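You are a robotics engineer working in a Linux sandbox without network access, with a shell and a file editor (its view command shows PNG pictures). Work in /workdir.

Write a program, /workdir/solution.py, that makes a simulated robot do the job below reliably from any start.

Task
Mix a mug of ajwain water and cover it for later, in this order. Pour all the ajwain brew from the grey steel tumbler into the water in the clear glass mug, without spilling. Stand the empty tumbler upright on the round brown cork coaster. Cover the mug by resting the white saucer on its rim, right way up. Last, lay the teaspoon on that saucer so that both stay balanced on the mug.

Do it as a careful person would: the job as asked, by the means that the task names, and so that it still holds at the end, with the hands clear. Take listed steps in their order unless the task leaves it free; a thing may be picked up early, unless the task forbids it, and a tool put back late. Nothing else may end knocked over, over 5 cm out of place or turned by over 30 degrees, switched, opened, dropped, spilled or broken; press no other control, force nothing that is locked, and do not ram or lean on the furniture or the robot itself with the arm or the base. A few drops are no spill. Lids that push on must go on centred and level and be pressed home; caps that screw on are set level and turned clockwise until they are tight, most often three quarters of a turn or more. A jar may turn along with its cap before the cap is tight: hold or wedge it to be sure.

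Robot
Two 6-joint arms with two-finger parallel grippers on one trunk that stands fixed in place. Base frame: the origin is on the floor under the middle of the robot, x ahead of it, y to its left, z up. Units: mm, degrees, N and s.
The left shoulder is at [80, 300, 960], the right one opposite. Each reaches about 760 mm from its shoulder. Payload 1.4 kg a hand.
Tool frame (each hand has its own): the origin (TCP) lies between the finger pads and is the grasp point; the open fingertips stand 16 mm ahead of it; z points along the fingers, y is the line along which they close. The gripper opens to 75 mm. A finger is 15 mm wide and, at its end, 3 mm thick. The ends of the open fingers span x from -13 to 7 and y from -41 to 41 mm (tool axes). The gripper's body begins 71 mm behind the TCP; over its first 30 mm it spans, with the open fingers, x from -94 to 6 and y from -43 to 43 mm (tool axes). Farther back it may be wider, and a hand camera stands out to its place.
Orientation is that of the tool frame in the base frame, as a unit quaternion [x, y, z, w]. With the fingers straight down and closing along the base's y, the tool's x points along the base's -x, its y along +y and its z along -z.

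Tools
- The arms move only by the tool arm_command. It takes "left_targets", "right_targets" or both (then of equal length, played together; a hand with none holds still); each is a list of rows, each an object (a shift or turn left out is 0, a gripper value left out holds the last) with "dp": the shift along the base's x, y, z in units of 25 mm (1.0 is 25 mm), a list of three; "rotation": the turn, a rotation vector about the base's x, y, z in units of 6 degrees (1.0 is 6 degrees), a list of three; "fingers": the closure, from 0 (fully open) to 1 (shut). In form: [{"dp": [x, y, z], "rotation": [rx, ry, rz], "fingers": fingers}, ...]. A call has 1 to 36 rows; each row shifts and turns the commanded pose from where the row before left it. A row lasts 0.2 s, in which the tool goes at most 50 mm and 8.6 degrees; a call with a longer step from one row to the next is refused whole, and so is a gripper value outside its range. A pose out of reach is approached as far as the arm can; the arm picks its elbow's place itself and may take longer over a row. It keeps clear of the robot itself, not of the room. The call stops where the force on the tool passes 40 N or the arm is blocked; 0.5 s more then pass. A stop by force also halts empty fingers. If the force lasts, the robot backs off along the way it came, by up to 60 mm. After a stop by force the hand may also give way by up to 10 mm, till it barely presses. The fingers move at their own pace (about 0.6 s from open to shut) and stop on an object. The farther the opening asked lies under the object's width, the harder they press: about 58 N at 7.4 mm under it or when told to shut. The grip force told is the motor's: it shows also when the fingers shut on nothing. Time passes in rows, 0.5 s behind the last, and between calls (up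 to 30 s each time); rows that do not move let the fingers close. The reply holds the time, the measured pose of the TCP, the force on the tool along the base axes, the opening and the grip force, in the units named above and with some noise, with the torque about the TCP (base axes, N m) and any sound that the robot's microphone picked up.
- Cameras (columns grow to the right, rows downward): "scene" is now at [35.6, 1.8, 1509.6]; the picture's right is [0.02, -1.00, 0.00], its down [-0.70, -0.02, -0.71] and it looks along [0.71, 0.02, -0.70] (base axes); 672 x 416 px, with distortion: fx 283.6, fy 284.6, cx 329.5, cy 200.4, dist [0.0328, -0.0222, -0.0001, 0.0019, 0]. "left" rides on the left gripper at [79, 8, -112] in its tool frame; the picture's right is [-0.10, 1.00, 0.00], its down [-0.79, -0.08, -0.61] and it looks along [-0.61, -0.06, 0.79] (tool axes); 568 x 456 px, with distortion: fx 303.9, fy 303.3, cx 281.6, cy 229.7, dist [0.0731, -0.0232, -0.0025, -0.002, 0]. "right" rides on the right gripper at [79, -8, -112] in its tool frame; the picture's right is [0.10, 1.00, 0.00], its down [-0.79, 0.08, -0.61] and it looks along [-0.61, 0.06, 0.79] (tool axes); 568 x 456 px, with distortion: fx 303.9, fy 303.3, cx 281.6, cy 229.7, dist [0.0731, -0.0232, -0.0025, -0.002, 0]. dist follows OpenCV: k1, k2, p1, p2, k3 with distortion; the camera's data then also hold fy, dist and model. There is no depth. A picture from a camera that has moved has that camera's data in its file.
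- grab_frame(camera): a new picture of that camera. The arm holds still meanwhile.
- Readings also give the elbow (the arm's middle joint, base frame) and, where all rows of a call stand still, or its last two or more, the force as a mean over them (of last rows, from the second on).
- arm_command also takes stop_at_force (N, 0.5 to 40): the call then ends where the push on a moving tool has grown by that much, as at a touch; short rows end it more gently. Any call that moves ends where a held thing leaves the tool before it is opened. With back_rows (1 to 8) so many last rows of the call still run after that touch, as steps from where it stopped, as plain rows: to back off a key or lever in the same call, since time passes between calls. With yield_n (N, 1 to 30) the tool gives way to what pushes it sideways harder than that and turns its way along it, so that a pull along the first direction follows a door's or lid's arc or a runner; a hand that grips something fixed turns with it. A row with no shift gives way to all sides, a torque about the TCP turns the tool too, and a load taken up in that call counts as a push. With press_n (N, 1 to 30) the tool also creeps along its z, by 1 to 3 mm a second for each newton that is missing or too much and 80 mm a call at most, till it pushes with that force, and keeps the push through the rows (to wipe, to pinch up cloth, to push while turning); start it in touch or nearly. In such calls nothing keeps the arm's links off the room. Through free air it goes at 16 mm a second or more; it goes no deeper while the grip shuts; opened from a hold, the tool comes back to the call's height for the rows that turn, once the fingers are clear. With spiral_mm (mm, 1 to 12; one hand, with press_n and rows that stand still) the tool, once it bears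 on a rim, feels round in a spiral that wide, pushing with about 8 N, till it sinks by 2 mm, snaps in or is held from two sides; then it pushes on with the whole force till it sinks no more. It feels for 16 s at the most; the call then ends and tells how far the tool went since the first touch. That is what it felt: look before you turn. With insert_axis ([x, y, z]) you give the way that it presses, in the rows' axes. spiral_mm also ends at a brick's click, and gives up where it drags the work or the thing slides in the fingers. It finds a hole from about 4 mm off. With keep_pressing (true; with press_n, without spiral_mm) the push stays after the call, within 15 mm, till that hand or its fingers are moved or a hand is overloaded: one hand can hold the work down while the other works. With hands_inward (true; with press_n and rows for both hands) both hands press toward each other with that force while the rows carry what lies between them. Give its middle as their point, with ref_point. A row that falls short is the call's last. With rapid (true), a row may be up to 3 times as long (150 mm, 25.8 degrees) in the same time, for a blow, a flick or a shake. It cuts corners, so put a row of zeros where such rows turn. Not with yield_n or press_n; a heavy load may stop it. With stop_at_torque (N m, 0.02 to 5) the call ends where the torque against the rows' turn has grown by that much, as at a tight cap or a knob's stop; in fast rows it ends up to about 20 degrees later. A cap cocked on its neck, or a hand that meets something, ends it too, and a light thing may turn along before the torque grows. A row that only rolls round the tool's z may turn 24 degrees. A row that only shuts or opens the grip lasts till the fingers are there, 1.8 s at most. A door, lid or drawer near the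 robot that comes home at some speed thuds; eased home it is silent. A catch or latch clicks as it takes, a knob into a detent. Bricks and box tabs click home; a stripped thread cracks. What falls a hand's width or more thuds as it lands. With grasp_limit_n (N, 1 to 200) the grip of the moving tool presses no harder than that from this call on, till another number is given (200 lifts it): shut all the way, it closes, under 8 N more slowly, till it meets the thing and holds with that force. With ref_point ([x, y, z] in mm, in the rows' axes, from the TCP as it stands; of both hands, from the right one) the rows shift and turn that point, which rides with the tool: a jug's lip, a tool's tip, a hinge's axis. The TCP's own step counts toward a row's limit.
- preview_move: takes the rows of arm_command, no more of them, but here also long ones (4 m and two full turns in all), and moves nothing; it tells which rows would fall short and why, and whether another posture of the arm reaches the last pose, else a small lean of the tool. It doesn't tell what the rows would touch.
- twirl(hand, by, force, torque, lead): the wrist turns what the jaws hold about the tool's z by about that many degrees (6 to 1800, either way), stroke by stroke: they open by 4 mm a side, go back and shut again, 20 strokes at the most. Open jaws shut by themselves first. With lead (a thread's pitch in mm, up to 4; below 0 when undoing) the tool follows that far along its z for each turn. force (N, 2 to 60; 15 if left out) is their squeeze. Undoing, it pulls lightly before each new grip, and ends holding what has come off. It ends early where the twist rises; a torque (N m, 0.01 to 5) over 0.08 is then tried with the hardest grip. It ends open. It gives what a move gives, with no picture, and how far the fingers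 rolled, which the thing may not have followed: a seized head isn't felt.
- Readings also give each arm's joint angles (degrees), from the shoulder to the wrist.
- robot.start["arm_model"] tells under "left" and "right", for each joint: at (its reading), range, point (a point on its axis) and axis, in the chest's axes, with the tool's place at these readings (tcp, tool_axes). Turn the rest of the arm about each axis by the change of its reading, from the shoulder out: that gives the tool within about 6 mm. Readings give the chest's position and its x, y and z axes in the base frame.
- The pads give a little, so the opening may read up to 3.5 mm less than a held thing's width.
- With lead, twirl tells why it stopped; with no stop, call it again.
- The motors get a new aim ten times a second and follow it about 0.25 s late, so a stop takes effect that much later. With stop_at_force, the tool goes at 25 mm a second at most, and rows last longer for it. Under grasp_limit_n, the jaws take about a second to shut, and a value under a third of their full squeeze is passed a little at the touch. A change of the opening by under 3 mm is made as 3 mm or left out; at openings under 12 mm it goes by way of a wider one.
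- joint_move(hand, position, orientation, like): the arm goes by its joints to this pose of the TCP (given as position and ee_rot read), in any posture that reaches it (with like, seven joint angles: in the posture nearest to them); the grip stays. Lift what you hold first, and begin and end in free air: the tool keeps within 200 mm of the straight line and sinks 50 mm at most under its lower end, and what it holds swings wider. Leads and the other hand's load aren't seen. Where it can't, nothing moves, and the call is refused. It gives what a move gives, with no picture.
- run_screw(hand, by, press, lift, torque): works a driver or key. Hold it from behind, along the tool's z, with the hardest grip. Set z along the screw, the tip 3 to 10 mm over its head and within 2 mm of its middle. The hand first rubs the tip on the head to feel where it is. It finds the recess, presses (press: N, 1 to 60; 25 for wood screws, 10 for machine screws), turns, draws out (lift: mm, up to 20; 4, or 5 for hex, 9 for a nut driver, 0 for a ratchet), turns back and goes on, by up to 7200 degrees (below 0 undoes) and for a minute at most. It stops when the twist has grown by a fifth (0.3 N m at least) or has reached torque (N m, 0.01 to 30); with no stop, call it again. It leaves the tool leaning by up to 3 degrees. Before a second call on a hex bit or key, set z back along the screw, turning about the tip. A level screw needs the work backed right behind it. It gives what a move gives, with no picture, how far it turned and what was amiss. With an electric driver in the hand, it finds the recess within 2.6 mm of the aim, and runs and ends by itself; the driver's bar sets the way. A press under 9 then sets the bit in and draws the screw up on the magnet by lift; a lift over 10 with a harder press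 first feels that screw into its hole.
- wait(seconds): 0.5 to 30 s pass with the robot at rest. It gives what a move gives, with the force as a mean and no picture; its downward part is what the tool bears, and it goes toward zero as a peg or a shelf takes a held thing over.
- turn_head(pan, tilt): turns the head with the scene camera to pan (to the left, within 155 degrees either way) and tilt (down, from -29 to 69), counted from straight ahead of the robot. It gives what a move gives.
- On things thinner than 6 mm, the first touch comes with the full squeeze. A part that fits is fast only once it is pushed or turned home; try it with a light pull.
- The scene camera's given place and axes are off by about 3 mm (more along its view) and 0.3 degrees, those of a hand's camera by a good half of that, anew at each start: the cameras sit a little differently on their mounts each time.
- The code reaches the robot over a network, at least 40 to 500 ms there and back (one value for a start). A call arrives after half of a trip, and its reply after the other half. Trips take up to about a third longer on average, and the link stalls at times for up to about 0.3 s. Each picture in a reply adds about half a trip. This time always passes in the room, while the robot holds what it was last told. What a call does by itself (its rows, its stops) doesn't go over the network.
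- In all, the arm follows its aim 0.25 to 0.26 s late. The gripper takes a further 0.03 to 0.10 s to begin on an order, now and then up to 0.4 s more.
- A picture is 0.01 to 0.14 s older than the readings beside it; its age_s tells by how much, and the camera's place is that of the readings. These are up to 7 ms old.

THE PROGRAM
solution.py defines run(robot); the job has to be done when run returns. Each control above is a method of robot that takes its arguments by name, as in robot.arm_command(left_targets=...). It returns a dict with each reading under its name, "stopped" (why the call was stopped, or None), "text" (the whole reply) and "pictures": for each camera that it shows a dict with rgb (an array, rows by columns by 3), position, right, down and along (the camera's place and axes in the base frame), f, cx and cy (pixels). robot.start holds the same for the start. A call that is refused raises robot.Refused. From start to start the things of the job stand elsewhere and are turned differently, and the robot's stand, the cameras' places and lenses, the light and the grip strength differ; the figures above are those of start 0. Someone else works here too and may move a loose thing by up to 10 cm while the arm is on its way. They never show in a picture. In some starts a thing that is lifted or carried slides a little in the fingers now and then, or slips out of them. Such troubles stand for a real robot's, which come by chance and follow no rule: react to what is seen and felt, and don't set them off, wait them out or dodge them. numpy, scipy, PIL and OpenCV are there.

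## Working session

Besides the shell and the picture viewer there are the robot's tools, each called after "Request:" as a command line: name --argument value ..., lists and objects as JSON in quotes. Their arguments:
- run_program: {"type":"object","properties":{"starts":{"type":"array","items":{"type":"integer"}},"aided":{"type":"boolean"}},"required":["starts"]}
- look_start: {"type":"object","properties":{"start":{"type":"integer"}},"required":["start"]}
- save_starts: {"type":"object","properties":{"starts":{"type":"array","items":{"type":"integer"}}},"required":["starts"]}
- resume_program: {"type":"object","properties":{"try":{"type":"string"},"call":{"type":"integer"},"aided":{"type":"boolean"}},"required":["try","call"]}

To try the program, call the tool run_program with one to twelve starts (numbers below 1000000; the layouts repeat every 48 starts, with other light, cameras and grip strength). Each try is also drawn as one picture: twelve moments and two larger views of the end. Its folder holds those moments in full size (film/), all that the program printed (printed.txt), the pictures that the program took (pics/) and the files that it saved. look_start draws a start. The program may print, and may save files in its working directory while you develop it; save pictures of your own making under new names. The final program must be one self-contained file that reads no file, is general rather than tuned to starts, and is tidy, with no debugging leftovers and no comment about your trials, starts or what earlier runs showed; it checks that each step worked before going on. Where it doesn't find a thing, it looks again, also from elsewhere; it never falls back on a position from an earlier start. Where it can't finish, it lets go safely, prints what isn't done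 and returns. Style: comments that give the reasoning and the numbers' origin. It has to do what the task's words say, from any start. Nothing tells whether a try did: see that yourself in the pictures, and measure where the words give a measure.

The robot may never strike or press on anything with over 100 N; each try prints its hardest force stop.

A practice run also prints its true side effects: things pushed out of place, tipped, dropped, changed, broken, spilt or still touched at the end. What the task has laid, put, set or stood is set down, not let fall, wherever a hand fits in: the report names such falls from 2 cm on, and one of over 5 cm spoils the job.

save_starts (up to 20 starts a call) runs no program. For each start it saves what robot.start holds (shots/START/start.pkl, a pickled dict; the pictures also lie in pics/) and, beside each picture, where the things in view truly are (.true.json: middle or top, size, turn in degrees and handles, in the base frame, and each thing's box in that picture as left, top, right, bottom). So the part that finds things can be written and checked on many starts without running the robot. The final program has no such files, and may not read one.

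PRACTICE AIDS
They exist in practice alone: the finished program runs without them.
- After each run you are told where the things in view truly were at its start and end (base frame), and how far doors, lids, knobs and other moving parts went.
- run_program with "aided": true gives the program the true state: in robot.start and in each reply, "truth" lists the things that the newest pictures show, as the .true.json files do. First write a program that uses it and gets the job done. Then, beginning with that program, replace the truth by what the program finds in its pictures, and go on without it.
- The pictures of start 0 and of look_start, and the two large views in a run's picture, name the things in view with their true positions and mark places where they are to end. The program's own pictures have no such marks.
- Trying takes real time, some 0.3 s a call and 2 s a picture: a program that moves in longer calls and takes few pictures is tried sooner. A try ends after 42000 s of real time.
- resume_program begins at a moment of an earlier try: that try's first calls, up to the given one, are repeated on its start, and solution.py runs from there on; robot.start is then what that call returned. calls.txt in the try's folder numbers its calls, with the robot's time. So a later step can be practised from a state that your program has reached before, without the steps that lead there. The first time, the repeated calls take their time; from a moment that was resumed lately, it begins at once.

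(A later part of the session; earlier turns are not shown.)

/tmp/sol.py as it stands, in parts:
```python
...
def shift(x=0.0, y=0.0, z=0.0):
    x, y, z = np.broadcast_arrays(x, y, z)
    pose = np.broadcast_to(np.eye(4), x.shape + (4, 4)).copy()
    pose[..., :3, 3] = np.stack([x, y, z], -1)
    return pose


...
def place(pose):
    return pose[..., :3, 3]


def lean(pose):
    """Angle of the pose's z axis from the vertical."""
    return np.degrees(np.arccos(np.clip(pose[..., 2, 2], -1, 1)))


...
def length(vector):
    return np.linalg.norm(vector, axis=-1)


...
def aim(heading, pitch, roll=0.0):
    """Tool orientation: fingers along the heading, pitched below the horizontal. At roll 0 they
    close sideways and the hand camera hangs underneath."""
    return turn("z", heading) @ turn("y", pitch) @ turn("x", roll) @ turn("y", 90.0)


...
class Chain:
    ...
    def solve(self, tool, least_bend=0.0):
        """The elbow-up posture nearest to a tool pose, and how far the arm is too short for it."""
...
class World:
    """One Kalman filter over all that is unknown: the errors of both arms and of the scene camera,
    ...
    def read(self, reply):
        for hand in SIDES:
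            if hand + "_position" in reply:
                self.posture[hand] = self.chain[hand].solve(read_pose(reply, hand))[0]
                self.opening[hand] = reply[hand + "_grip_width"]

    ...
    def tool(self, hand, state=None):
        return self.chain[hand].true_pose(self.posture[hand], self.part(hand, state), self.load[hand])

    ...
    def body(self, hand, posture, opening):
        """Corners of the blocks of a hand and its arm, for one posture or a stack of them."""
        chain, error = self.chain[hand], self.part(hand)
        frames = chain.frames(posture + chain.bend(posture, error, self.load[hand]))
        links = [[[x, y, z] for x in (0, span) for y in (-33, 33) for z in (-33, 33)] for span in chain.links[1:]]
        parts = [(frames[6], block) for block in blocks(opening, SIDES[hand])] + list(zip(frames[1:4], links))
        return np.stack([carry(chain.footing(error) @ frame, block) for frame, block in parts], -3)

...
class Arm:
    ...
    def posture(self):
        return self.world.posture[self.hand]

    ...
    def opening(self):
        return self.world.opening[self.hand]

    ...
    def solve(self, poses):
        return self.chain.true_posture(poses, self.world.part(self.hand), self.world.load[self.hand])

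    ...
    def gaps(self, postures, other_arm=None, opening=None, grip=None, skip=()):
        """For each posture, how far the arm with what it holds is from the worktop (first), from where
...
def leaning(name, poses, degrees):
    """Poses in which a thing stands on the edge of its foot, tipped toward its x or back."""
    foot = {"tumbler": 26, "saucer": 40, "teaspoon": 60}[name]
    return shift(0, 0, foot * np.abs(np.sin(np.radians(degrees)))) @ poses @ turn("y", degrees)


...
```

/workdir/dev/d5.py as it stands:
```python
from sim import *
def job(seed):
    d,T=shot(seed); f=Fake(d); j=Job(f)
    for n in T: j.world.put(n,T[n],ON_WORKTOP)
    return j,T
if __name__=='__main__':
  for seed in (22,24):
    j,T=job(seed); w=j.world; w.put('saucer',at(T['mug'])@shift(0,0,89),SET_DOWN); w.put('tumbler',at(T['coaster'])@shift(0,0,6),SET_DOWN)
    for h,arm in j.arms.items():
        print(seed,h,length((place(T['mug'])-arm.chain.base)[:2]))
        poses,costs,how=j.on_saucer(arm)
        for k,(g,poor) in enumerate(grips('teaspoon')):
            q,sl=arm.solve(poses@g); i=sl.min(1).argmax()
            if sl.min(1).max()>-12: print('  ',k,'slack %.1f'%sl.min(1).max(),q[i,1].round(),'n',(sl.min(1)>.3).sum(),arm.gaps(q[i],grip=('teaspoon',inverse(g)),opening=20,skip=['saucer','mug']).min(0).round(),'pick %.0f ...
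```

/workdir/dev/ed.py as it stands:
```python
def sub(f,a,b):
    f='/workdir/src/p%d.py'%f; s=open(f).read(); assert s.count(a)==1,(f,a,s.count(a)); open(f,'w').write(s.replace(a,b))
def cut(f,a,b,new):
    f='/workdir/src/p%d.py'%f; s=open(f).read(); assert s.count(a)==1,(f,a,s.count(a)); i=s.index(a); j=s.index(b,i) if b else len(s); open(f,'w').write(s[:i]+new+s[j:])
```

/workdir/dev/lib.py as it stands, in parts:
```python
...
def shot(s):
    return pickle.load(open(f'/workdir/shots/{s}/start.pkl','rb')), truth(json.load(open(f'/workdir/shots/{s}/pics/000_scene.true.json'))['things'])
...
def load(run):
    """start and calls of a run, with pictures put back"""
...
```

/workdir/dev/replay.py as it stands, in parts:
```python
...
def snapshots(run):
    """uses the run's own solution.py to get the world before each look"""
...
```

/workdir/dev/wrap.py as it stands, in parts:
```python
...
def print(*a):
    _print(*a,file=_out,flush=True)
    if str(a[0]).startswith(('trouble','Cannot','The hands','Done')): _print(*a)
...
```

View /workdir/runs/015_start40/film.png

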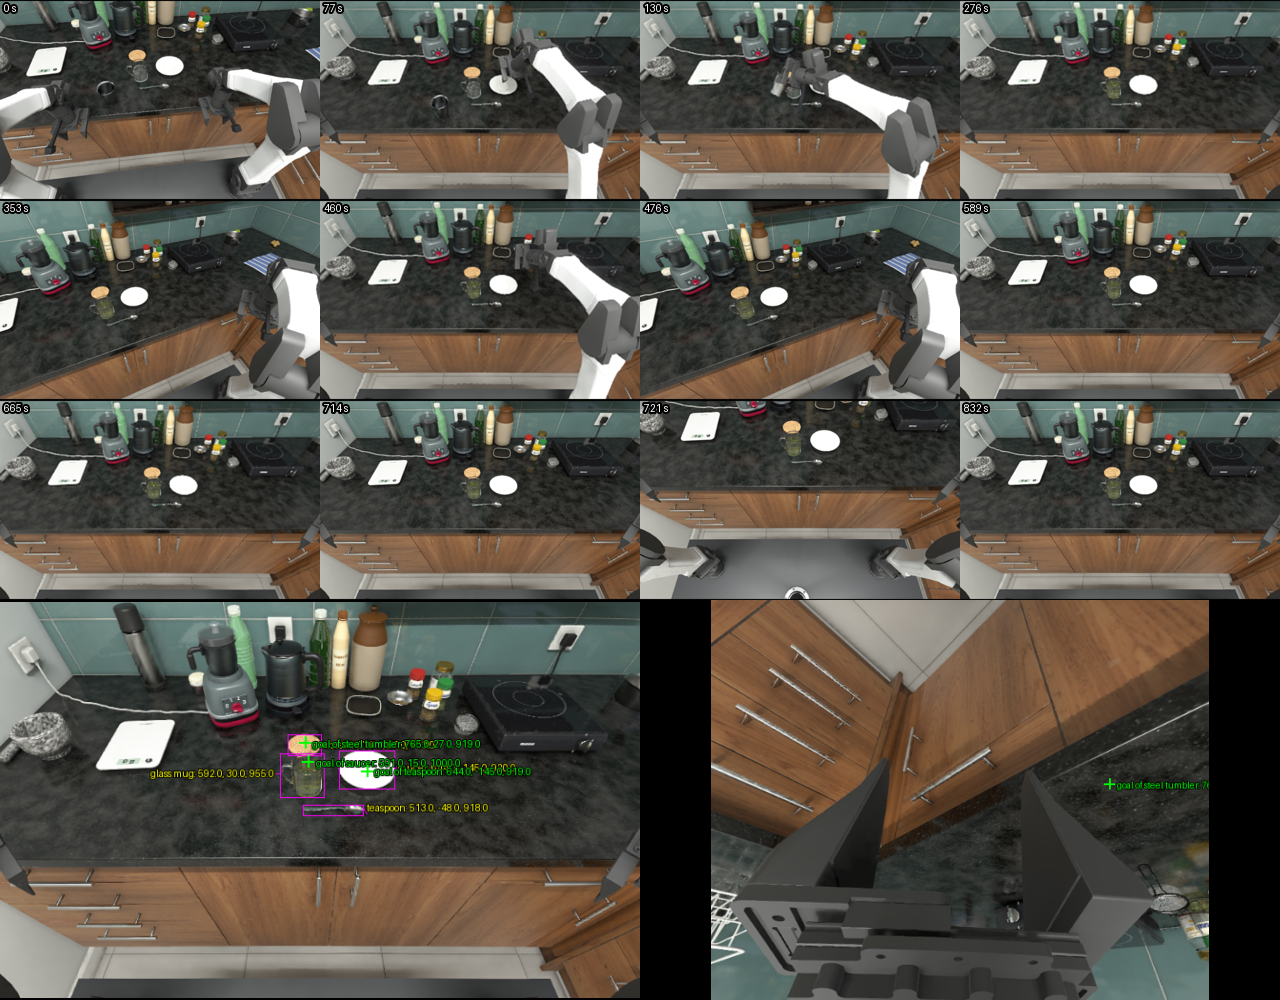

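```bash
cd /workdir && grep -A9 "SET tumbler" runs/015_start25/dev.txt runs/015_start34/dev.txt -h | cut -c1-170; grep PICK runs/015_start25/dev.txt runs/015_start34/dev.txt; cat dev/c6.py dev/replay.py dev/pic.py
```

```text
SET tumbler [ 801.1 -111.2  919.7] lean 9 pitch 13
 185 #74 line    r err [-0.5 -3.1  7.8  0.  -0.4 -0.4] w 63.6 | est [ 794.4 -118.   981.5] 9 | true [ 791 -122  981] tilt 7 yaw -76.0
 193 #80 settle  r err [ 0.5  0.1  7.2  0.1 -0.6 -0.1] w 63.6 | est [ 795.3 -114.8  981. ] 10 | true [ 791 -120  980] tilt 8 yaw -76.0
 195 #82 line    r err [ 1.  -0.3 17.9  0.8 -1.5 -0. ] w 63.6 | est [ 796.  -115.1  982. ] 11 | true [ 792 -120  982] tilt 9 yaw -76.0
 198 #85 jaws75  r  w 75.1 | est [ 801.1 -111.2  966.2] 0 | true [ 800 -115  963] tilt 0 yaw -75.0
 202 #87 line    r err [ 3.   4.3 15.4  1.2 -6.4 -0.1] w 75.1 | est [ 801.1 -111.2  966.2] 0 | true [ 800 -115  963] tilt 0 yaw -75.0
     #90 scene sau+ coa+ tum+ mug+ tea+
     #91 scene sau+ coa+ tum+ mug+ tea+
fetch saucer 2.180839700296575 0.6807520498222104 False
PICK saucer right 0
--
SET tumbler [767.6  52.3 917.1] lean 3 pitch 17
 189 #72 line    l err [-6.8  2.4 -5.2  0.2  0.5 -0.1] w 63.4 | est [758.5  55.7 966.2] 3 | true [764  56 968] tilt 2 yaw -101.0
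 189 #73 settle  l err [-6.8  2.4 -5.2  0.2  0.5 -0.1] w 63.4 | est [758.5  55.7 966.2] 3 | true [764  56 968] tilt 2 yaw -101.0
 192 #75 line    l err [-2.9  0.4  5.  -0.5 -0.6 -0.1] w 63.4 | est [762.6  53.6 966.7] 4 | true [767  54 969] tilt 1 yaw -101.0
 196 #78 jaws75  l  w 74.9 | est [767.6  52.3 963.6] 0 | true [764  52 963] tilt 0 yaw -100.0
 200 #80 line    l err [-0.2 -0.7  0.1 -0.5 -0.9 -0. ] w 74.9 | est [767.6  52.3 963.6] 0 | true [764  52 963] tilt 0 yaw -100.0
     #83 scene sau+ coa+ tum+ mug+ tea+
     #84 scene sau+ coa+ tum+ mug+ tea+
fetch saucer 4.360644383315398 0.6253743618740345 False
PICK saucer right 0
runs/015_start25/dev.txt:PICK tumbler right 0
runs/015_start25/dev.txt:PICK saucer right 0
runs/015_start25/dev.txt:PICK teaspoon right 6
runs/015_start34/dev.txt:PICK tumbler left 0
runs/015_start34/dev.txt:PICK saucer right 0
runs/015_start34/dev.txt:PICK teaspoon right 12
from lib import *
s,log=load(sys.argv[1]); w=World(s); lo,hi=int(sys.argv[2]),int(sys.argv[3]); h=sys.argv[4]
cmd={k:read_pose(s,k) for k in SIDES}
for i,(k,kw,r) in enumerate(log):
    if k=='arm_command':
        hh='left' if 'left_targets' in kw else 'right'
        for row in kw[hh+'_targets']:
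            p=place(cmd[hh])+25*np.array(row.get('dp',[0,0,0])); cmd[hh]=nudge(np.r_[0,0,0,6*np.array(row.get('rotation',[0,0,0]))])@cmd[hh]; cmd[hh][:3,3]=p
        if r['stopped']: cmd[hh]=read_pose(r,hh)
    if lo<=i+1<=hi and h+'_position' in r:
        w.read(r); print(i+1,k[:5],r['clock'],'cmd',place(cmd[h]).round(1),'pos',r[h+'_position'],'c',w.chain[h].solve(cmd[h])[0][1:4].round(1),'q',w.posture[h][1:4].round(1),r[h+'_joint angles'],r[h+'_wrist_force'])
"""re-runs the program's own code against a logged run, as long as it asks for the same pictures; hook(job,camera,picture,n) is called before each look"""
import lib; from lib import *
import copy
def snapshots(run):
    """uses the run's own solution.py to get the world before each look"""
    run=glob.glob('/workdir/runs/'+run+'*')[0]
    if os.path.exists(run+'/snap.pkl'): return pickle.load(open(run+'/snap.pkl','rb'))
    s,log=load(run); G={}; code=open(run+'/solution.py').read().replace("open('dev.txt','w')","open('/dev/null','w')").replace("_pk.dump((robot.start,p.log),open('log.pkl','wb'))","pass")
    exec(compile(code,run+'/solution.py','exec'),G); out={}
    class R:
        class Refused(Exception): pass
        start=s; i=0
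        def __getattr__(me,k):
            def f(**kw):
                k2,kw2,r=log[me.i]; me.i+=1; assert k2==k,(me.i,k,k2); return r
            return f
    r=R(); dev=G['World'].develop
    def develop(w,camera,data):
        out[r.i]=(camera,copy.deepcopy({k:getattr(w,k) for k in ('state','cov','posture','opening','load','anchor','holder')})); return dev(w,camera,data)
    G['World'].develop=develop; G['_print']=lambda *a,**k:0; G['run'](r)
    pickle.dump(out,open(run+'/snap.pkl','wb')); return out
def views(run,which=None):
    s,log=load(run); sn=snapshots(run)
    for n,(camera,d) in sn.items():
        if which is None or n in which:
            w=World(s); w.__dict__.update(copy.deepcopy(d)); r=log[n-1][2]
            yield n,w,w.develop(camera,r['pictures'][camera]),r
if __name__=='__main__':
    ims=[]
    for a in sys.argv[2:]:
        run,ns=a.split(':')
        for n,w,pic,r in views(run,eval('['+ns+']')):
            o=''
            for m in list(w.anchor):
                w.last=None; f=w.check(pic,m)
                if f is not None: o+=' %s%s%s'%(m[:3],'+' if f else '-','%.2f'%w.last[0] if w.last else '')
            im=draw(w,pic)
            if pic.camera!='scene': im=im[::-1,::-1].copy()
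            cv2.putText(im,'%d'%n+o,(5,18),0,.55,(0,255,255),1); ims.append(im)
    mosaic(ims,int(sys.argv[1]))
"""pic.py run ncols scale idx...: pictures by their number in the dev log"""
import sys,glob,pickle,os,subprocess
run=glob.glob('/workdir/runs/'+sys.argv[1]+'*')[0]; s,log=pickle.load(open(run+'/log.pkl','rb'))
files=sorted((f for f in glob.glob(run+'/pics/*.png') if not os.path.basename(f).startswith('000')),key=lambda f:int(os.path.basename(f).split('_')[0]))
m={i+1:files.pop(0) for i,(k,kw,r) in enumerate(log) if k=='grab_frame' and files}
import cv2,numpy as np
n,sc=int(sys.argv[2]),float(sys.argv[3]); ims=[]
for a in sys.argv[4:]:
    im=cv2.imread(m[int(a)]); im=(255*(im/255)**.75).astype(np.uint8)
    if not m[int(a)].endswith('scene.png'): im=im[::-1,::-1].copy()
    im=cv2.resize(im,None,fx=sc,fy=sc,interpolation=cv2.INTER_CUBIC if sc>1 else cv2.INTER_AREA); cv2.putText(im,'#'+a,(5,18),0,.55,(0,255,255),1); ims.append(im)
h=max(i.shape[0] for i in ims);w=max(i.shape[1] for i in ims)
ims=[cv2.copyMakeBorder(i,0,h-i.shape[0],0,w-i.shape[1],0) for i in ims]
while len(ims)%n: ims.append(np.zeros_like(ims[0]))
cv2.imwrite('/workdir/dev/t.png',np.vstack([np.hstack(ims[i:i+n]) for i in range(0,len(ims),n)]))
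```

```bash
cd /workdir && cat runs/015_start30/dev.txt | cut -c1-190 | sed -n '12,80p'
```

```text
     #28 scene sau+ coa+ tum+ mug+0.68/1 tea+
fetch tumbler 74.04057820680214 13.073845283484328 False
PICK tumbler left 0
     #31 scene sau+ coa+ tum+ mug+0.67/1 tea+
     #32 left  sau+ tum+ mug+ tea+
     #34 scene sau+ coa+ tum+ mug+0.67/1 tea+
     #35 left  sau+ tum+ mug+0.67/3
  98 #38 line    l err [ 1.3 -1.2 -0.9  0.  -0.2 -0.1] w 75.0 | est [461.5  70.8 956.8] 0 | true [463  68 957] tilt 0 yaw -178.0
 100 #40 settle  l err [-0.2 -0.1 -1.2  0.2  0.4 -0.1] w 75.0 | est [461.5  70.8 956.8] 0 | true [463  68 957] tilt 0 yaw -178.0
 101 #42 jaws0   l  w 63.6 | est [461.5  70.8 956.8] 0 | true [464  68 957] tilt 1 yaw 180.0
 104 #44 line    l err [ 1.1 -0.3  2.8 -0.  -0.2  0.2] w 63.6 | est [462.   71.8 987.8] 0 | true [465  68 990] tilt 1 yaw 180.0
     #45 left  sau+ tum+ mug+0.68/4 d[-3.9  0.2  1.3 -0.4  0.1  0.7]
fetch tumbler 13.177463049516074 13.04247965752895 False
     #47 left  sau+ tum+ mug+ d[-0.3 -0.6 -0.2  0.3  0.3  0.2]
     #48 scene sau+ coa+ tea+  find-mug?
     #49 left  sau+ tum+ mug+ d[-0.3 -0.5 -0.2  0.3  0.3  0.2]
     #52 left  sau+ tum+ mug+0.69/2 d[-2.3 -0.   2.6  0.1  2.5 -0.2]
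     #54 left  sau+ tum+ mug+ d[ 0.8  0.1 -1.   0.   2.2 -0.3]
     #56 left  sau+ tum+ mug-0.62/2 d[ 4.2 -0.  -2.6 -0.2 -2.4  0.6]
     #58 left  sau+ tum+0.72/2 mug+ d[-3.4 -0.1  1.7  0.3  0.2 -0.7]
     #63 left  sau+ tum+ mug+0.71/3 d[ 1.   0.9  0.7 -0.6 -0.8  0.1]
tint 106.77850688818442 0.27198568
fetch tumbler 11.606033258987722 193.33376390133893 True
     #66 left  tum+ mug+ d[ 0.1 -0.   0.3  0.2 -0.8 -0.6]
SET tumbler [500. 150. 910.] lean 0 pitch 21
 176 #68 line    l err [ 0.5 -0.  -3.   0.   0.4  0. ] w 62.8 | est [500.5 150.  961.4] 0 | true [501 146 961] tilt 1 yaw -134.0
 176 #69 settle  l err [ 0.5 -0.  -3.   0.   0.4  0. ] w 62.8 | est [500.5 150.  961.4] 0 | true [501 146 961] tilt 1 yaw -134.0
 177 #71 line    l err [ 0.5 -0.4  3.  -0.3 -0.5  0. ] w 62.8 | est [500.5 149.6 957.6] 1 | true [501 146 957] tilt 1 yaw -134.0
 180 #74 jaws75  l  w 74.8 | est [500.  150.  956.5] 0 | true [502 144 957] tilt 0 yaw -134.0
 184 #76 line    l err [-3.1  1.4 -2.5  0.4  0.2 -0.1] w 74.8 | est [500.  150.  956.5] 0 | true [502 144 957] tilt 0 yaw -134.0
fetch tumbler 195.13452150148686 193.53209052460232 False
PICK tumbler left 2
 194 #78 jaws75  l  w 74.8 | est [500.  150.  956.5] 0 | true [502 144 957] tilt 0 yaw -134.0
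     #80 scene sau+ coa+ tum+ mug+0.72/2 tea+
     #81 left  sau+ tum+ mug+0.74/3
     #83 scene sau+ coa+ tum+ mug+0.71/2 tea+
     #84 left  sau+ tum+
 207 #87 line    l err [-24.3   9.7 -22.2   2.9   8.5   0.6] w 74.8 | est [500.7 147.7 956.6] 0 | true [502 144 957] tilt 0 yaw -134.0
   [88] arm_command stopped=stopped in row 5 (left hand): the force on the tool passed its limit at 43 N (the readings are from after the stop); the commanded pose is now the measured one 
trouble: the left arm was stopped (stopped in row 5 (left hand): the force on the tool passed its limit at 43 N (the readings are from after the stop); the commanded pose is now the measured
 210 #90 jaws74  l  w 74.8 | est [500.7 147.7 956.6] 0 | true [502 144 957] tilt 0 yaw -134.0
 213 #92 line    l err [ 7.8 -2.8  6.3 -1.  -3.1  0.1] w 74.8 | est [500.7 147.7 956.6] 0 | true [502 144 957] tilt 0 yaw -134.0
     #94 scene sau+ coa+ tum+ mug+0.71/2 tea+
fetch tumbler 194.54713997086452 192.99026603316577 False
PICK tumbler left 2
     #97 scene sau+ coa+ tum+ mug+ tea+
     #98 left  sau+ tum+ mug+0.73/2
     #100 scene sau+ coa+ tum+ mug+0.74/2 tea+
     #101 left  sau+ tum+
   [103] arm_command stopped=stopped in row 10 (left hand): the force on the tool passed its limit at 42 N (the readings are from after the stop); the commanded pose is now the measured one 
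trouble: the left arm was stopped (stopped in row 10 (left hand): the force on the tool passed its limit at 42 N (the readings are from after the stop); the commanded pose is now the measure
 243 #105 jaws74  l  w 74.8 | est [500.7 147.6 956.5] 0 | true [502 144 957] tilt 0 yaw -134.0
 246 #107 line    l err [ 1.5 -0.8  3.4 -0.6 -1.6 -0.2] w 74.8 | est [500.7 147.6 956.5] 0 | true [502 144 957] tilt 0 yaw -134.0
     #109 scene sau+ coa+ tum+ mug+ tea+
fetch tumbler inf inf False
trouble: neither arm can take the tumbler to its place
     #110 scene sau+ coa+ tum+ mug+ tea+
fetch tumbler inf inf False
trouble: neither arm can take the tumbler to its place
Cannot go on: neither arm can take the tumbler to its place. Not done: stand the tumbler on the coaster; cover the mug with the saucer; lay the teaspoon on the saucer
```

```bash
cd /workdir/dev && cat > c7.py <<'E'
from replay import *
def world_at(run,n,cache={}):
    if run not in cache: cache[run]=load(run),snapshots(run)
    (s,log),sn=cache[run]
    k=max(k for k in sn if k<=n); w=World(s); w.__dict__.update(copy.deepcopy(sn[k][1]))
    for _,_,r in log[k:n]:
        if isinstance(r,dict): w.read(r)
    return w,log[n-1][2]
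if __name__=='__main__':
  for run,h,ns in (('015_start24','left',[37,39,43,45,52,55,123,126,135,138,141,143]),('015_start24','right',[72,75,103,106]),('015_start40','left',[92,95,106,108,112,114,117,119]),('015_start40','right',[40,71,73,75,78]),('015_start25','right',[73,79,81,84,86]),('015_start34','left',[71,74,77,79]),('015_start30','left',[37,39,67,70,84,85,86,88])):
    for n in ns:
        w,r=world_at(run,n)
        if h+'_position' not in r: continue
        T=w.tool(h); b=w.body(h,w.posture[h],w.opening[h])
        print(run[-2:],n,h[0],'tcp',place(T).round(),'h %.1f pitch %.1f'%(T[2,3]-910,lean(T)-90),'low body %.0f cam %.0f'%(b[0][:,2].min()-910,b[2][:,2].min()-910),'camx %.0f'%b[2][:,0].mean(),'F',r[h+'_wrist_force'],'T',r[h+'_ft_torque'])
E
python c7.py
```

```text
24 39 l tcp [629. 315. 970.] h 59.9 pitch 22.1 low body 79 cam 15 camx 499 F [-5.1, -0.1, 0.3] T [-0.05, -0.07, 0.02]
24 43 l tcp [629. 316. 968.] h 57.9 pitch 22.1 low body 77 cam 13 camx 499 F [-3.1, -0.5, -1.3] T [0.01, 0.0, 0.06]
24 45 l tcp [629. 316. 968.] h 58.0 pitch 22.0 low body 76 cam 13 camx 499 F [-1.8, -0.2, -0.6] T [-0.02, 0.04, -0.02]
24 52 l tcp [484. 183. 970.] h 59.8 pitch 20.7 low body 77 cam 12 camx 360 F [-0.2, 0.3, 1.2] T [-0.01, 0.07, 0.0]
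24 55 l tcp [486. 183. 965.] h 55.2 pitch 19.9 low body 72 cam 5 camx 363 F [0.2, 0.1, 1.8] T [-0.01, 0.16, 0.03]
24 123 l tcp [487. 178. 979.] h 68.8 pitch 19.7 low body 85 cam 19 camx 364 F [-5.0, 2.0, -0.8] T [-0.03, 0.03, -0.01]
24 126 l tcp [487. 178. 978.] h 68.4 pitch 19.8 low body 85 cam 18 camx 364 F [-3.4, 2.1, 0.7] T [-0.05, -0.06, -0.06]
24 135 l tcp [779. 230. 990.] h 79.8 pitch 9.1 low body 83 cam 6 camx 653 F [10.6, -0.9, 1.7] T [0.01, 0.16, 0.01]
24 138 l tcp [776. 230. 999.] h 89.3 pitch 6.9 low body 90 cam 11 camx 651 F [-8.3, 1.6, 1.2] T [-0.02, 0.4, 0.05]
24 141 l tcp [775. 230. 999.] h 88.9 pitch 6.9 low body 89 cam 11 camx 650 F [-5.7, 0.2, 1.7] T [-0.01, 0.41, 0.05]
24 143 l tcp [ 715.  236. 1002.] h 92.4 pitch 5.0 low body 91 cam 10 camx 591 F [6.4, -0.5, 0.1] T [-0.05, 0.18, -0.01]
24 72 r tcp [493. 170. 975.] h 64.6 pitch 17.9 low body 79 cam 10 camx 411 F [-3.9, -4.9, -0.7] T [0.05, -0.04, -0.03]
24 75 r tcp [493. 169. 974.] h 64.2 pitch 18.5 low body 79 cam 11 camx 411 F [-3.2, -3.5, 0.7] T [-0.07, 0.06, -0.06]
24 103 r tcp [491. 173. 979.] h 68.8 pitch 19.5 low body 83 cam 17 camx 405 F [-3.3, -3.2, -1.2] T [0.06, -0.04, -0.04]
24 106 r tcp [491. 173. 975.] h 64.7 pitch 18.5 low body 78 cam 11 camx 406 F [0.6, 0.4, 2.1] T [-0.1, 0.1, 0.03]
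40 92 l tcp [490. 155. 982.] h 71.7 pitch 13.7 low body 81 cam 8 camx 370 F [-4.8, 1.4, -0.6] T [0.04, 0.01, -0.02]
40 95 l tcp [491. 155. 983.] h 72.9 pitch 13.3 low body 82 cam 8 camx 370 F [-1.9, -0.6, -0.3] T [-0.09, -0.1, 0.0]
40 106 l tcp [745.  37. 996.] h 86.5 pitch 7.6 low body 88 cam 9 camx 628 F [-8.2, 3.7, -0.6] T [0.03, 0.02, 0.06]
40 108 l tcp [746.  35. 995.] h 84.9 pitch 8.0 low body 87 cam 8 camx 629 F [-18.1, 7.0, -0.4] T [0.11, 0.26, 0.03]
40 112 l tcp [746.  34. 996.] h 86.2 pitch 7.5 low body 88 cam 9 camx 629 F [-8.3, 3.9, 0.7] T [0.13, 0.25, -0.07]
40 114 l tcp [747.  35. 999.] h 89.3 pitch 5.8 low body 89 cam 8 camx 631 F [-3.8, 2.0, 5.6] T [0.37, 1.07, 0.05]
40 117 l tcp [747.  34. 999.] h 89.0 pitch 5.8 low body 88 cam 8 camx 631 F [3.6, -2.0, 7.6] T [0.6, 1.47, 0.03]
40 119 l tcp [ 690.   55. 1007.] h 97.3 pitch 2.9 low body 93 cam 10 camx 577 F [7.1, -2.6, 1.4] T [0.06, 0.25, -0.02]
40 40 r tcp [446. 153. 967.] h 56.5 pitch 22.1 low body 75 cam 12 camx 367 F [-3.9, -4.4, 0.1] T [0.03, -0.02, -0.01]
40 71 r tcp [488. 143. 978.] h 68.2 pitch 17.7 low body 82 cam 13 camx 379 F [-1.7, -3.2, -0.5] T [-0.02, 0.0, 0.06]
40 73 r tcp [490. 143. 982.] h 71.8 pitch 17.4 low body 85 cam 16 camx 381 F [-3.7, -4.6, -1.1] T [0.0, 0.02, -0.02]
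40 75 r tcp [488. 143. 972.] h 61.7 pitch 17.1 low body 75 cam 6 camx 380 F [0.4, 0.7, 1.3] T [-0.08, 0.09, 0.06]
40 78 r tcp [488. 143. 970.] h 60.3 pitch 17.3 low body 73 cam 4 camx 379 F [-0.4, -0.6, 1.2] T [-0.03, 0.03, 0.02]
25 73 r tcp [ 783. -124.  988.] h 77.9 pitch 12.6 low body 86 cam 12 camx 675 F [-18.0, -3.8, -2.7] T [-0.07, -0.1, 0.04]
25 79 r tcp [ 784. -121.  987.] h 77.3 pitch 12.4 low body 85 cam 10 camx 676 F [-3.7, -1.5, 1.2] T [-0.14, 0.24, 0.08]
25 81 r tcp [ 784. -122.  988.] h 78.0 pitch 11.3 low body 85 cam 9 camx 677 F [7.0, 0.2, 9.0] T [-0.85, 1.56, -0.1]
25 84 r tcp [ 783. -123.  990.] h 79.6 pitch 11.4 low body 86 cam 11 camx 676 F [-8.5, -1.5, -1.2] T [0.02, -0.01, 0.01]
25 86 r tcp [ 732. -150. 1003.] h 93.3 pitch 5.2 low body 92 cam 11 camx 628 F [6.3, 2.5, 1.5] T [-0.03, 0.16, -0.14]
34 71 l tcp [745.  62. 975.] h 65.0 pitch 17.3 low body 78 cam 9 camx 629 F [-8.0, 3.9, -0.9] T [0.0, -0.09, -0.01]
34 74 l tcp [749.  60. 975.] h 65.2 pitch 16.0 low body 76 cam 6 camx 633 F [-2.7, 1.7, 1.6] T [0.16, 0.43, -0.1]
34 77 l tcp [749.  60. 974.] h 64.1 pitch 16.2 low body 76 cam 6 camx 633 F [4.3, -0.2, 6.3] T [0.42, 0.96, -0.06]
34 79 l tcp [692.  84. 978.] h 67.8 pitch 15.2 low body 78 cam 7 camx 576 F [7.5, -3.7, 1.8] T [0.12, 0.18, 0.14]
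30 37 l tcp [455.  74. 968.] h 58.2 pitch 21.9 low body 77 cam 13 camx 346 F [-2.7, 1.4, 0.1] T [-0.03, 0.08, 0.0]
30 39 l tcp [454.  75. 968.] h 57.9 pitch 22.5 low body 77 cam 14 camx 345 F [2.5, -0.6, -2.3] T [-0.03, -0.02, -0.01]
30 67 l tcp [485. 145. 971.] h 60.6 pitch 21.0 low body 78 cam 13 camx 357 F [0.1, -0.5, 2.2] T [0.04, 0.04, -0.01]
30 70 l tcp [485. 145. 967.] h 56.5 pitch 20.3 low body 73 cam 8 camx 357 F [0.4, 0.1, 3.2] T [0.06, 0.12, 0.0]
30 85 l tcp [429. 172. 977.] h 66.7 pitch 13.9 low body 76 cam 3 camx 309 F [1.1, 0.1, 1.3] T [0.04, 0.0, 0.01]
30 86 l tcp [465. 162. 956.] h 46.0 pitch 22.6 low body 65 cam 3 camx 344 F [-22.4, 8.1, 21.9] T [1.59, 4.09, -0.02]
30 88 l tcp [456. 165. 944.] h 34.3 pitch 26.5 low body 58 cam 0 camx 335 F [-3.6, 0.7, 5.0] T [0.35, 0.72, 0.15]
```

```bash
cd /workdir/dev && PYTHONPATH=. python -c "
from ed import *
sub(2,'((0, 92), (8 * side','((0, 102), (8 * side')
" && cat > d11.py <<'E'
from d5 import *
j,T=job(24); arm=j.arms['left']; w=j.world; print(arm.chain.links, place(arm.chain.flange))
for H,gp in ((58,22),(60,22),(60,26),(62,20),(64,19),(64,26),(68,18),(68,22),(68,26),(72,16),(72,22),(72,26),(76,14),(76,22)):
    grip=shift(-12,0,H)@aim(0,gp); o=[]
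    g0=arm.gaps(arm.solve((shift(560,300,910)@grip)[None])[0],opening=75)[0,0]
    for ln in (0,4,8,12,16):
        r=np.arange(700,800.); down=leaning('tumbler',shift(60+r,300,916),-ln+0*r); q,sl=arm.solve(down@grip); ok=sl>0; i=np.where(ok)[0][-1]
        o.append('%d:%d(%.0f)'%(ln,r[i],arm.gaps(q[i][None],opening=75)[0,0]))
    print(H,gp,'pickgap %.0f'%g0,' '.join(o))
print(sorted((int(min(length((place(shot(s)[1]['coaster'])-a.chain.base)[:2]) for a in j.arms.values())),s) for s in range(48))[-16:])
E
python d11.py
```

```text
[np.float64(20.00099997500125), np.float64(263.951056069113), np.float64(252.2333245231486), np.float64(74.08232651818041)] [ 44.02   0.04 166.25]
58 22 pickgap 4 0:727(10) 4:744(1) 8:759(-7) 12:773(-16) 16:785(-25)
60 22 pickgap 6 0:727(12) 4:743(3) 8:759(-5) 12:773(-14) 16:785(-23)
60 26 pickgap 16 0:713(22) 4:731(13) 8:747(4) 12:763(-5) 16:777(-14)
62 20 pickgap 3 0:733(9) 4:749(1) 8:764(-8) 12:777(-16) 16:789(-25)
64 19 pickgap 3 0:735(9) 4:751(0) 8:766(-8) 12:779(-17) 16:791(-25)
64 26 pickgap 20 0:711(26) 4:730(17) 8:747(8) 12:763(-1) 16:777(-10)
68 18 pickgap 4 0:737(10) 4:753(2) 8:768(-6) 12:781(-15) 16:793(-23)
68 22 pickgap 14 0:724(20) 4:742(11) 8:758(2) 12:773(-6) 16:786(-15)
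68 26 pickgap 24 0:710(30) 4:729(21) 8:746(12) 12:762(3) 16:777(-6)
72 16 pickgap 4 0:742(10) 4:758(1) 8:772(-7) 12:785(-15) 16:796(-23)
72 22 pickgap 18 0:723(24) 4:741(15) 8:757(6) 12:773(-2) 16:786(-11)
72 26 pickgap 28 0:708(34) 4:728(25) 8:746(16) 12:762(7) 16:777(-3)
76 14 pickgap 3 0:747(9) 4:762(1) 8:776(-7) 12:789(-15) 16:799(-24)
76 22 pickgap 22 0:722(28) 4:740(19) 8:757(10) 12:773(2) 16:787(-7)
[(654, 16), (658, 9), (670, 7), (671, 32), (690, 11), (691, 28), (698, 46), (720, 37), (725, 45), (735, 14), (740, 6), (742, 30), (756, 40), (759, 24), (771, 34), (775, 25)]
```

```bash
cd /workdir && cat runs/015_start22/dev.txt | cut -c1-170 | sed -n '/PICK saucer/,$p'
```

```text
PICK saucer right 1
     #97 scene sau+ coa+ tum+ mug+ tea+
     #98 right sau+1.00/21
     #101 scene sau+ coa+ tum+ mug+ tea+
     #102 right sau+
 230 #104 line    r err [ 1.6 -0.7  2.7 -0.  -0.7 -0.2] w 21.1 | est [ 695.6 -305.4  920.3] 0 | true [ 690 -306  920] tilt 0 yaw -82.0
 231 #106 settle  r err [ 0.6  0.1 -0.5  0.   0.2  0.2] w 21.1 | est [ 695.6 -305.4  920.3] 0 | true [ 690 -306  920] tilt 0 yaw -82.0
 233 #108 jaws0   r  w 1.8 | est [ 695.6 -305.4  920.3] 0 | true [ 692 -306  922] tilt 3 yaw -82.0
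 236 #110 line    r err [-1.  -0.  -5.4 -0.   0.9  0. ] w 1.8 | est [ 698.  -305.   948.6] 0 | true [ 690 -306  940] tilt 6 yaw -82.0
     #111 right sau+ d[-0.1 -0.9  0.3 -5.9  0.4 -0.5]
fetch saucer 0.5834044847926506 0.5876107214316065 False
     #113 right sau+ mug+0.97/17 d[ 1.2  0.5  3.8 -0.7  1.3  0.3]
     #114 scene sau+ coa+ tum+  find-mug?
     #115 right sau+ mug+ d[ 1.1  0.4  5.1 -0.7  1.1  0.3]
SET saucer [754.7 -60.  998.7] lean 0 pitch 21
 246 #117 line    r err [-0.7 -0.1 -2.7 -0.5  0.3 -0.1] w 1.3 | est [ 753.9  -60.3 1013.4] 1 | true [ 747  -58 1013] tilt 1 yaw -61.0
 246 #118 settle  r err [-0.7 -0.1 -2.7 -0.5  0.3 -0.1] w 1.3 | est [ 753.9  -60.3 1013.4] 1 | true [ 747  -58 1013] tilt 1 yaw -61.0
 248 #120 line    r err [ 0.3  0.3  2.1  0.2 -0.4 -0.1] w 1.3 | est [ 755.1  -59.8 1009.4] 0 | true [ 748  -57 1010] tilt 1 yaw -61.0
 250 #123 jaws22  r  w 22.1 | est [ 754.7  -60.  1008.7] 0 | true [ 749  -58 1008] tilt 3 yaw -61.0
 253 #125 line    r err [ 1.1 -0.3 -4.4 -0.1  0.3  0.2] w 22.1 | est [ 754.7  -60.  1008.7] 0 | true [ 749  -58 1008] tilt 3 yaw -61.0
     #128 scene sau+ coa+ tum+ mug+ tea+
     #129 scene sau+ coa+ tum+ mug+0.75/0 tea+
fetch teaspoon 188.87779868161047 90.42342169627183 False
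PICK teaspoon left 0
     #133 scene sau+  find-tea?
     #134 left  sau+ mug+ tea+
     #136 scene sau+ tea+
     #137 left  sau-0.31/4  find-tea?
 292 #141 line    l err [ 1.9 -0.9  5.  -0.5 -0.5  0. ] w 29.6 | est [ 561.9 -116.9  917. ] 0 yaw -74 | true [ 555 -112  918] tilt 0 yaw -82.0
 294 #143 settle  l err [-0.  -0.4 -0.6 -0.1  0.   0.1] w 29.6 | est [ 561.9 -116.9  917. ] 0 yaw -74 | true [ 555 -112  918] tilt 0 yaw -82.0
 295 #145 line    l err [ 0.1 -0.5  2.2 -0.3 -0.1 -0.1] w 29.6 | est [ 561.9 -116.9  917. ] 0 yaw -74 | true [ 555 -112  918] tilt 0 yaw -82.0
 297 #147 jaws0   l  w 7.3 | est [ 561.9 -116.9  917. ] 0 yaw -74 | true [ 558 -113  918] tilt 22 yaw -71.0
 300 #149 line    l err [-0.3  0.9 -6.2  0.4  0.4  0. ] w 7.3 | est [ 562.  -118.1  940.2] 0 yaw -74 | true [ 557 -113  940] tilt 22 yaw -71.0
     #150 left  
fetch teaspoon 125.81101420175294 89.95771449037706 False
     #152 left  sau+
     #153 scene sau+ mug+
     #154 left  sau+
SET teaspoon [ 717.9  -38.5 1020.2] lean 12 pitch 27
 310 #156 line    l err [-0.4  0.5  2.4 -0.2 -0.1  0.1] w 1.6 | est [ 716.3  -37.2 1037.5] 12 yaw -27 | true [ 708  -34 1032] tilt 91 yaw -18.0
 310 #157 settle  l err [-0.4  0.5  2.4 -0.2 -0.1  0.1] w 1.6 | est [ 716.3  -37.2 1037.5] 12 yaw -27 | true [ 708  -34 1032] tilt 91 yaw -18.0
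 313 #159 line    l err [ 1.6 -0.6  3.8 -0.4 -0.9 -0.4] w 1.6 | est [ 718.   -38.7 1029.7] 13 yaw -28 | true [ 710  -35 1023] tilt 91 yaw -18.0
 315 #162 jaws30  l  w 29.4 | est [ 717.9  -38.5 1027.2] 0 yaw -27 | true [ 713  -25 1016] tilt 9 yaw -14.0
 318 #164 line    l err [-0.1  0.5 -9.8  0.5  1.   0.2] w 29.4 | est [ 717.9  -38.5 1027.2] 0 yaw -27 | true [ 713  -25 1016] tilt 9 yaw -14.0
     #167 scene sau+ coa+ tum+ mug+0.75/0 MOVED saucer [ 4. -2.  0.]
dark 0.178
     #169 scene sau+ coa+ tum+ mug+
     #170 scene sau+ coa+ tum+ mug+0.75/0
     #171 scene sau+ coa+ tum+ mug+0.75/0
dark 0.180
Done.
```

```bash
cd /workdir && cat runs/015_start25/dev.txt | cut -c1-170 | sed -n '/PICK saucer/,$p' | head -50;  cat runs/015_start25/dev.txt | cut -c1-170 | grep -n -A32 "PICK teaspoon" | cut -d- -f2- | tail -34
```

```text
PICK saucer right 0
     #94 scene coa+ tum+ mug+ tea+  find-sau?
     #95 right sau+
     #98 scene sau+ coa+ tum+ mug+ tea+
     #99 right sau+
 239 #102 line    r err [ 0.9  6.   1.5 -0.6 -0.3  0.4] w 21.5 | est [ 719.1 -359.1  920.3] 0 | true [ 719 -361  920] tilt 0 yaw 50.0
 243 #106 settle  r err [ 0.5  1.8  0.   0.2 -0.   0.4] w 21.5 | est [ 719.1 -359.1  920.3] 0 | true [ 719 -361  920] tilt 0 yaw 50.0
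 245 #108 jaws0   r  w 1.5 | est [ 719.1 -359.1  920.3] 0 | true [ 721 -361  921] tilt 2 yaw 51.0
 248 #110 line    r err [-5.1  0.2 -2.7  0.1  1.6 -0.2] w 1.5 | est [ 716.7 -360.9  950.3] 0 | true [ 714 -362  941] tilt 6 yaw 50.0
     #111 right sau+ d[0.3 1.2 0.2 5.5 0.5 0.1]
fetch saucer 0.8675457418916409 0.6801774047167002 False
     #113 right sau+ tum+0.67/9 mug+0.83/24 d[-0.8 -0.1  0.1  0.1 -0.9  0.3]
     #114 scene sau+ coa+ tum+ mug+
     #115 right sau+ tum+0.74/3 mug+ d[-0.8 -0.2 -0.7  0.2 -0.8  0.3]
SET saucer [ 540.1 -159.7  999.1] lean 0 pitch 22
 258 #117 line    r err [-2.6 -0.7 -0.5 -0.2 -0.1 -0.1] w 1.5 | est [ 537.6 -160.4 1016.6] 0 | true [ 539 -161 1014] tilt 0 yaw 67.0
 258 #118 settle  r err [-2.6 -0.7 -0.5 -0.2 -0.1 -0.1] w 1.5 | est [ 537.6 -160.4 1016.6] 0 | true [ 539 -161 1014] tilt 0 yaw 67.0
 261 #120 line    r err [ 0.2 -0.2  3.  -0.1 -0.7 -0.1] w 1.5 | est [ 540.4 -160.  1010.9] 1 | true [ 542 -160 1008] tilt 0 yaw 67.0
 264 #123 jaws22  r  w 22.6 | est [ 540.1 -159.7 1009.1] 0 | true [ 542 -160 1008] tilt 1 yaw 68.0
 267 #125 line    r err [-5.8  2.9  0.  -0.1  0.8 -0.2] w 22.6 | est [ 540.1 -159.7 1009.1] 0 | true [ 542 -160 1008] tilt 1 yaw 68.0
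     #127 scene sau+ coa+ tum+ mug+ tea+
     #128 scene sau+ coa+ tum+ mug+ tea+
fetch teaspoon 18.55255375283251 4.3955778267857415 False
PICK teaspoon right 6
     #131 scene sau+ coa+ tum+ mug+  find-tea?
     #132 right tea+
     #134 scene sau+ coa+ tum+ mug+  find-tea?
     #135 right mug+0.68/2 tea+
 299 #140 line    r err [-0.7  0.4  2.4  4.  -1.  -0.8] w 30.3 | est [ 414.2 -196.6  917. ] 0 yaw 93 | true [ 419 -203  918] tilt 0 yaw 92.0
 306 #146 settle  r err [ 0.   0.6  1.5  0.3 -0.4 -0.2] w 30.3 | est [ 414.2 -196.6  917. ] 0 yaw 93 | true [ 419 -203  918] tilt 0 yaw 92.0
 307 #148 line    r err [-0.4  0.7  3.6  0.4 -0.3 -0.2] w 30.3 | est [ 414.2 -196.6  917. ] 0 yaw 93 | true [ 419 -203  918] tilt 0 yaw 92.0
 310 #150 jaws0   r  w 6.7 | est [ 414.2 -196.6  917. ] 0 yaw 93 | true [ 415 -203  918] tilt 13 yaw 92.0
 313 #152 line    r err [-7.  -5.9 -9.8 -3.1  0.9  1. ] w 6.3 | est [ 402.8 -203.2  936.3] 3 yaw 94 | true [ 410 -210  933] tilt 14 yaw 91.0
     #153 right mug+0.66/10
fetch teaspoon 4.3955778267857415 4.395577826785742 False
     #156 right sau+ coa+0.74/4 tum+0.72/7 mug+0.84/15
     #157 scene sau+ coa+ tum+ mug+
     #158 right sau+ coa+0.72/2 tum+ mug+
SET teaspoon [ 533.2 -164.8 1012.6] lean 4 pitch 43
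 326 #160 line    r err [-0.4  0.2 -5.1 -0.  -0.  -0.4] w 6.3 | est [ 533.3 -164.5 1022.4] 4 yaw 36 | true [ 531 -168 1023] tilt 16 yaw 33.0
 328 #162 settle  r err [-0.5 -0.5 -0.2  0.4 -0.  -0.1] w 6.3 | est [ 533.1 -165.  1027.5] 4 yaw 36 | true [ 531 -168 1027] tilt 16 yaw 33.0
 330 #164 line    r err [10.   4.8 -1.   1.4 -3.5  0.7] w 5.9 | est [ 543.9 -159.2 1018.5] 1 yaw 37 | true [ 542 -165 1021] tilt 19 yaw 33.0
 333 #167 jaws30  r  w 30.0 | est [ 533.2 -164.8 1019.6] 0 yaw 36 | true [ 530 -175 1016] tilt 1 yaw 33.0
 336 #169 line    r err [-17.7  -5.3   0.4   1.1  -3.7  -0.3] w 30.0 | est [ 533.2 -164.8 1019.6] 0 yaw 36 | true [ 528 -176 1016] tilt 1 yaw 33.0
     #171 scene sau-0.46/1 find-sau? coa+ tum+ mug+ MOVED saucer [9. 4. 1.]
     #173 scene sau-0.43/1 find-sau? coa+ tum+ mug+
     #175 scene sau-0.46/3 find-sau? coa+ tum+ mug+
     #177 scene sau-0.46/1 find-sau? coa+ tum+ mug+
     #179 scene sau-0.39/1 find-sau? coa+ tum+ mug+
     #182 left  mug+  find-sau?
70:PICK teaspoon right 6
     #131 scene sau+ coa+ tum+ mug+  find-tea?
     #132 right tea+
     #134 scene sau+ coa+ tum+ mug+  find-tea?
     #135 right mug+0.68/2 tea+
 299 #140 line    r err [-0.7  0.4  2.4  4.  -1.  -0.8] w 30.3 | est [ 414.2 -196.6  917. ] 0 yaw 93 | true [ 419 -203  918] tilt 0 yaw 92.0
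 306 #146 settle  r err [ 0.   0.6  1.5  0.3 -0.4 -0.2] w 30.3 | est [ 414.2 -196.6  917. ] 0 yaw 93 | true [ 419 -203  918] tilt 0 yaw 92.0
 307 #148 line    r err [-0.4  0.7  3.6  0.4 -0.3 -0.2] w 30.3 | est [ 414.2 -196.6  917. ] 0 yaw 93 | true [ 419 -203  918] tilt 0 yaw 92.0
 310 #150 jaws0   r  w 6.7 | est [ 414.2 -196.6  917. ] 0 yaw 93 | true [ 415 -203  918] tilt 13 yaw 92.0
 313 #152 line    r err [-7.  -5.9 -9.8 -3.1  0.9  1. ] w 6.3 | est [ 402.8 -203.2  936.3] 3 yaw 94 | true [ 410 -210  933] tilt 14 yaw 91.0
     #153 right mug+0.66/10
fetch teaspoon 4.3955778267857415 4.395577826785742 False
     #156 right sau+ coa+0.74/4 tum+0.72/7 mug+0.84/15
     #157 scene sau+ coa+ tum+ mug+
     #158 right sau+ coa+0.72/2 tum+ mug+
SET teaspoon [ 533.2 -164.8 1012.6] lean 4 pitch 43
 326 #160 line    r err [-0.4  0.2 -5.1 -0.  -0.  -0.4] w 6.3 | est [ 533.3 -164.5 1022.4] 4 yaw 36 | true [ 531 -168 1023] tilt 16 yaw 33.0
 328 #162 settle  r err [-0.5 -0.5 -0.2  0.4 -0.  -0.1] w 6.3 | est [ 533.1 -165.  1027.5] 4 yaw 36 | true [ 531 -168 1027] tilt 16 yaw 33.0
 330 #164 line    r err [10.   4.8 -1.   1.4 -3.5  0.7] w 5.9 | est [ 543.9 -159.2 1018.5] 1 yaw 37 | true [ 542 -165 1021] tilt 19 yaw 33.0
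 333 #167 jaws30  r  w 30.0 | est [ 533.2 -164.8 1019.6] 0 yaw 36 | true [ 530 -175 1016] tilt 1 yaw 33.0
 336 #169 line    r err [-17.7  -5.3   0.4   1.1  -3.7  -0.3] w 30.0 | est [ 533.2 -164.8 1019.6] 0 yaw 36 | true [ 528 -176 1016] tilt 1 yaw 33.0
     #171 scene sau-0.46/1 find-sau? coa+ tum+ mug+ MOVED saucer [9. 4. 1.]
     #173 scene sau-0.43/1 find-sau? coa+ tum+ mug+
     #175 scene sau-0.46/3 find-sau? coa+ tum+ mug+
     #177 scene sau-0.46/1 find-sau? coa+ tum+ mug+
     #179 scene sau-0.39/1 find-sau? coa+ tum+ mug+
     #182 left  mug+  find-sau?
     #184 left  mug+  find-sau?
     #186 left   find-sau?
     #188 left   find-sau?
     #190 left  sau-0.37/1 find-sau? mug+
     #192 left   find-sau?
     #195 right sau-0.48/1 find-sau? tum+ mug+
```

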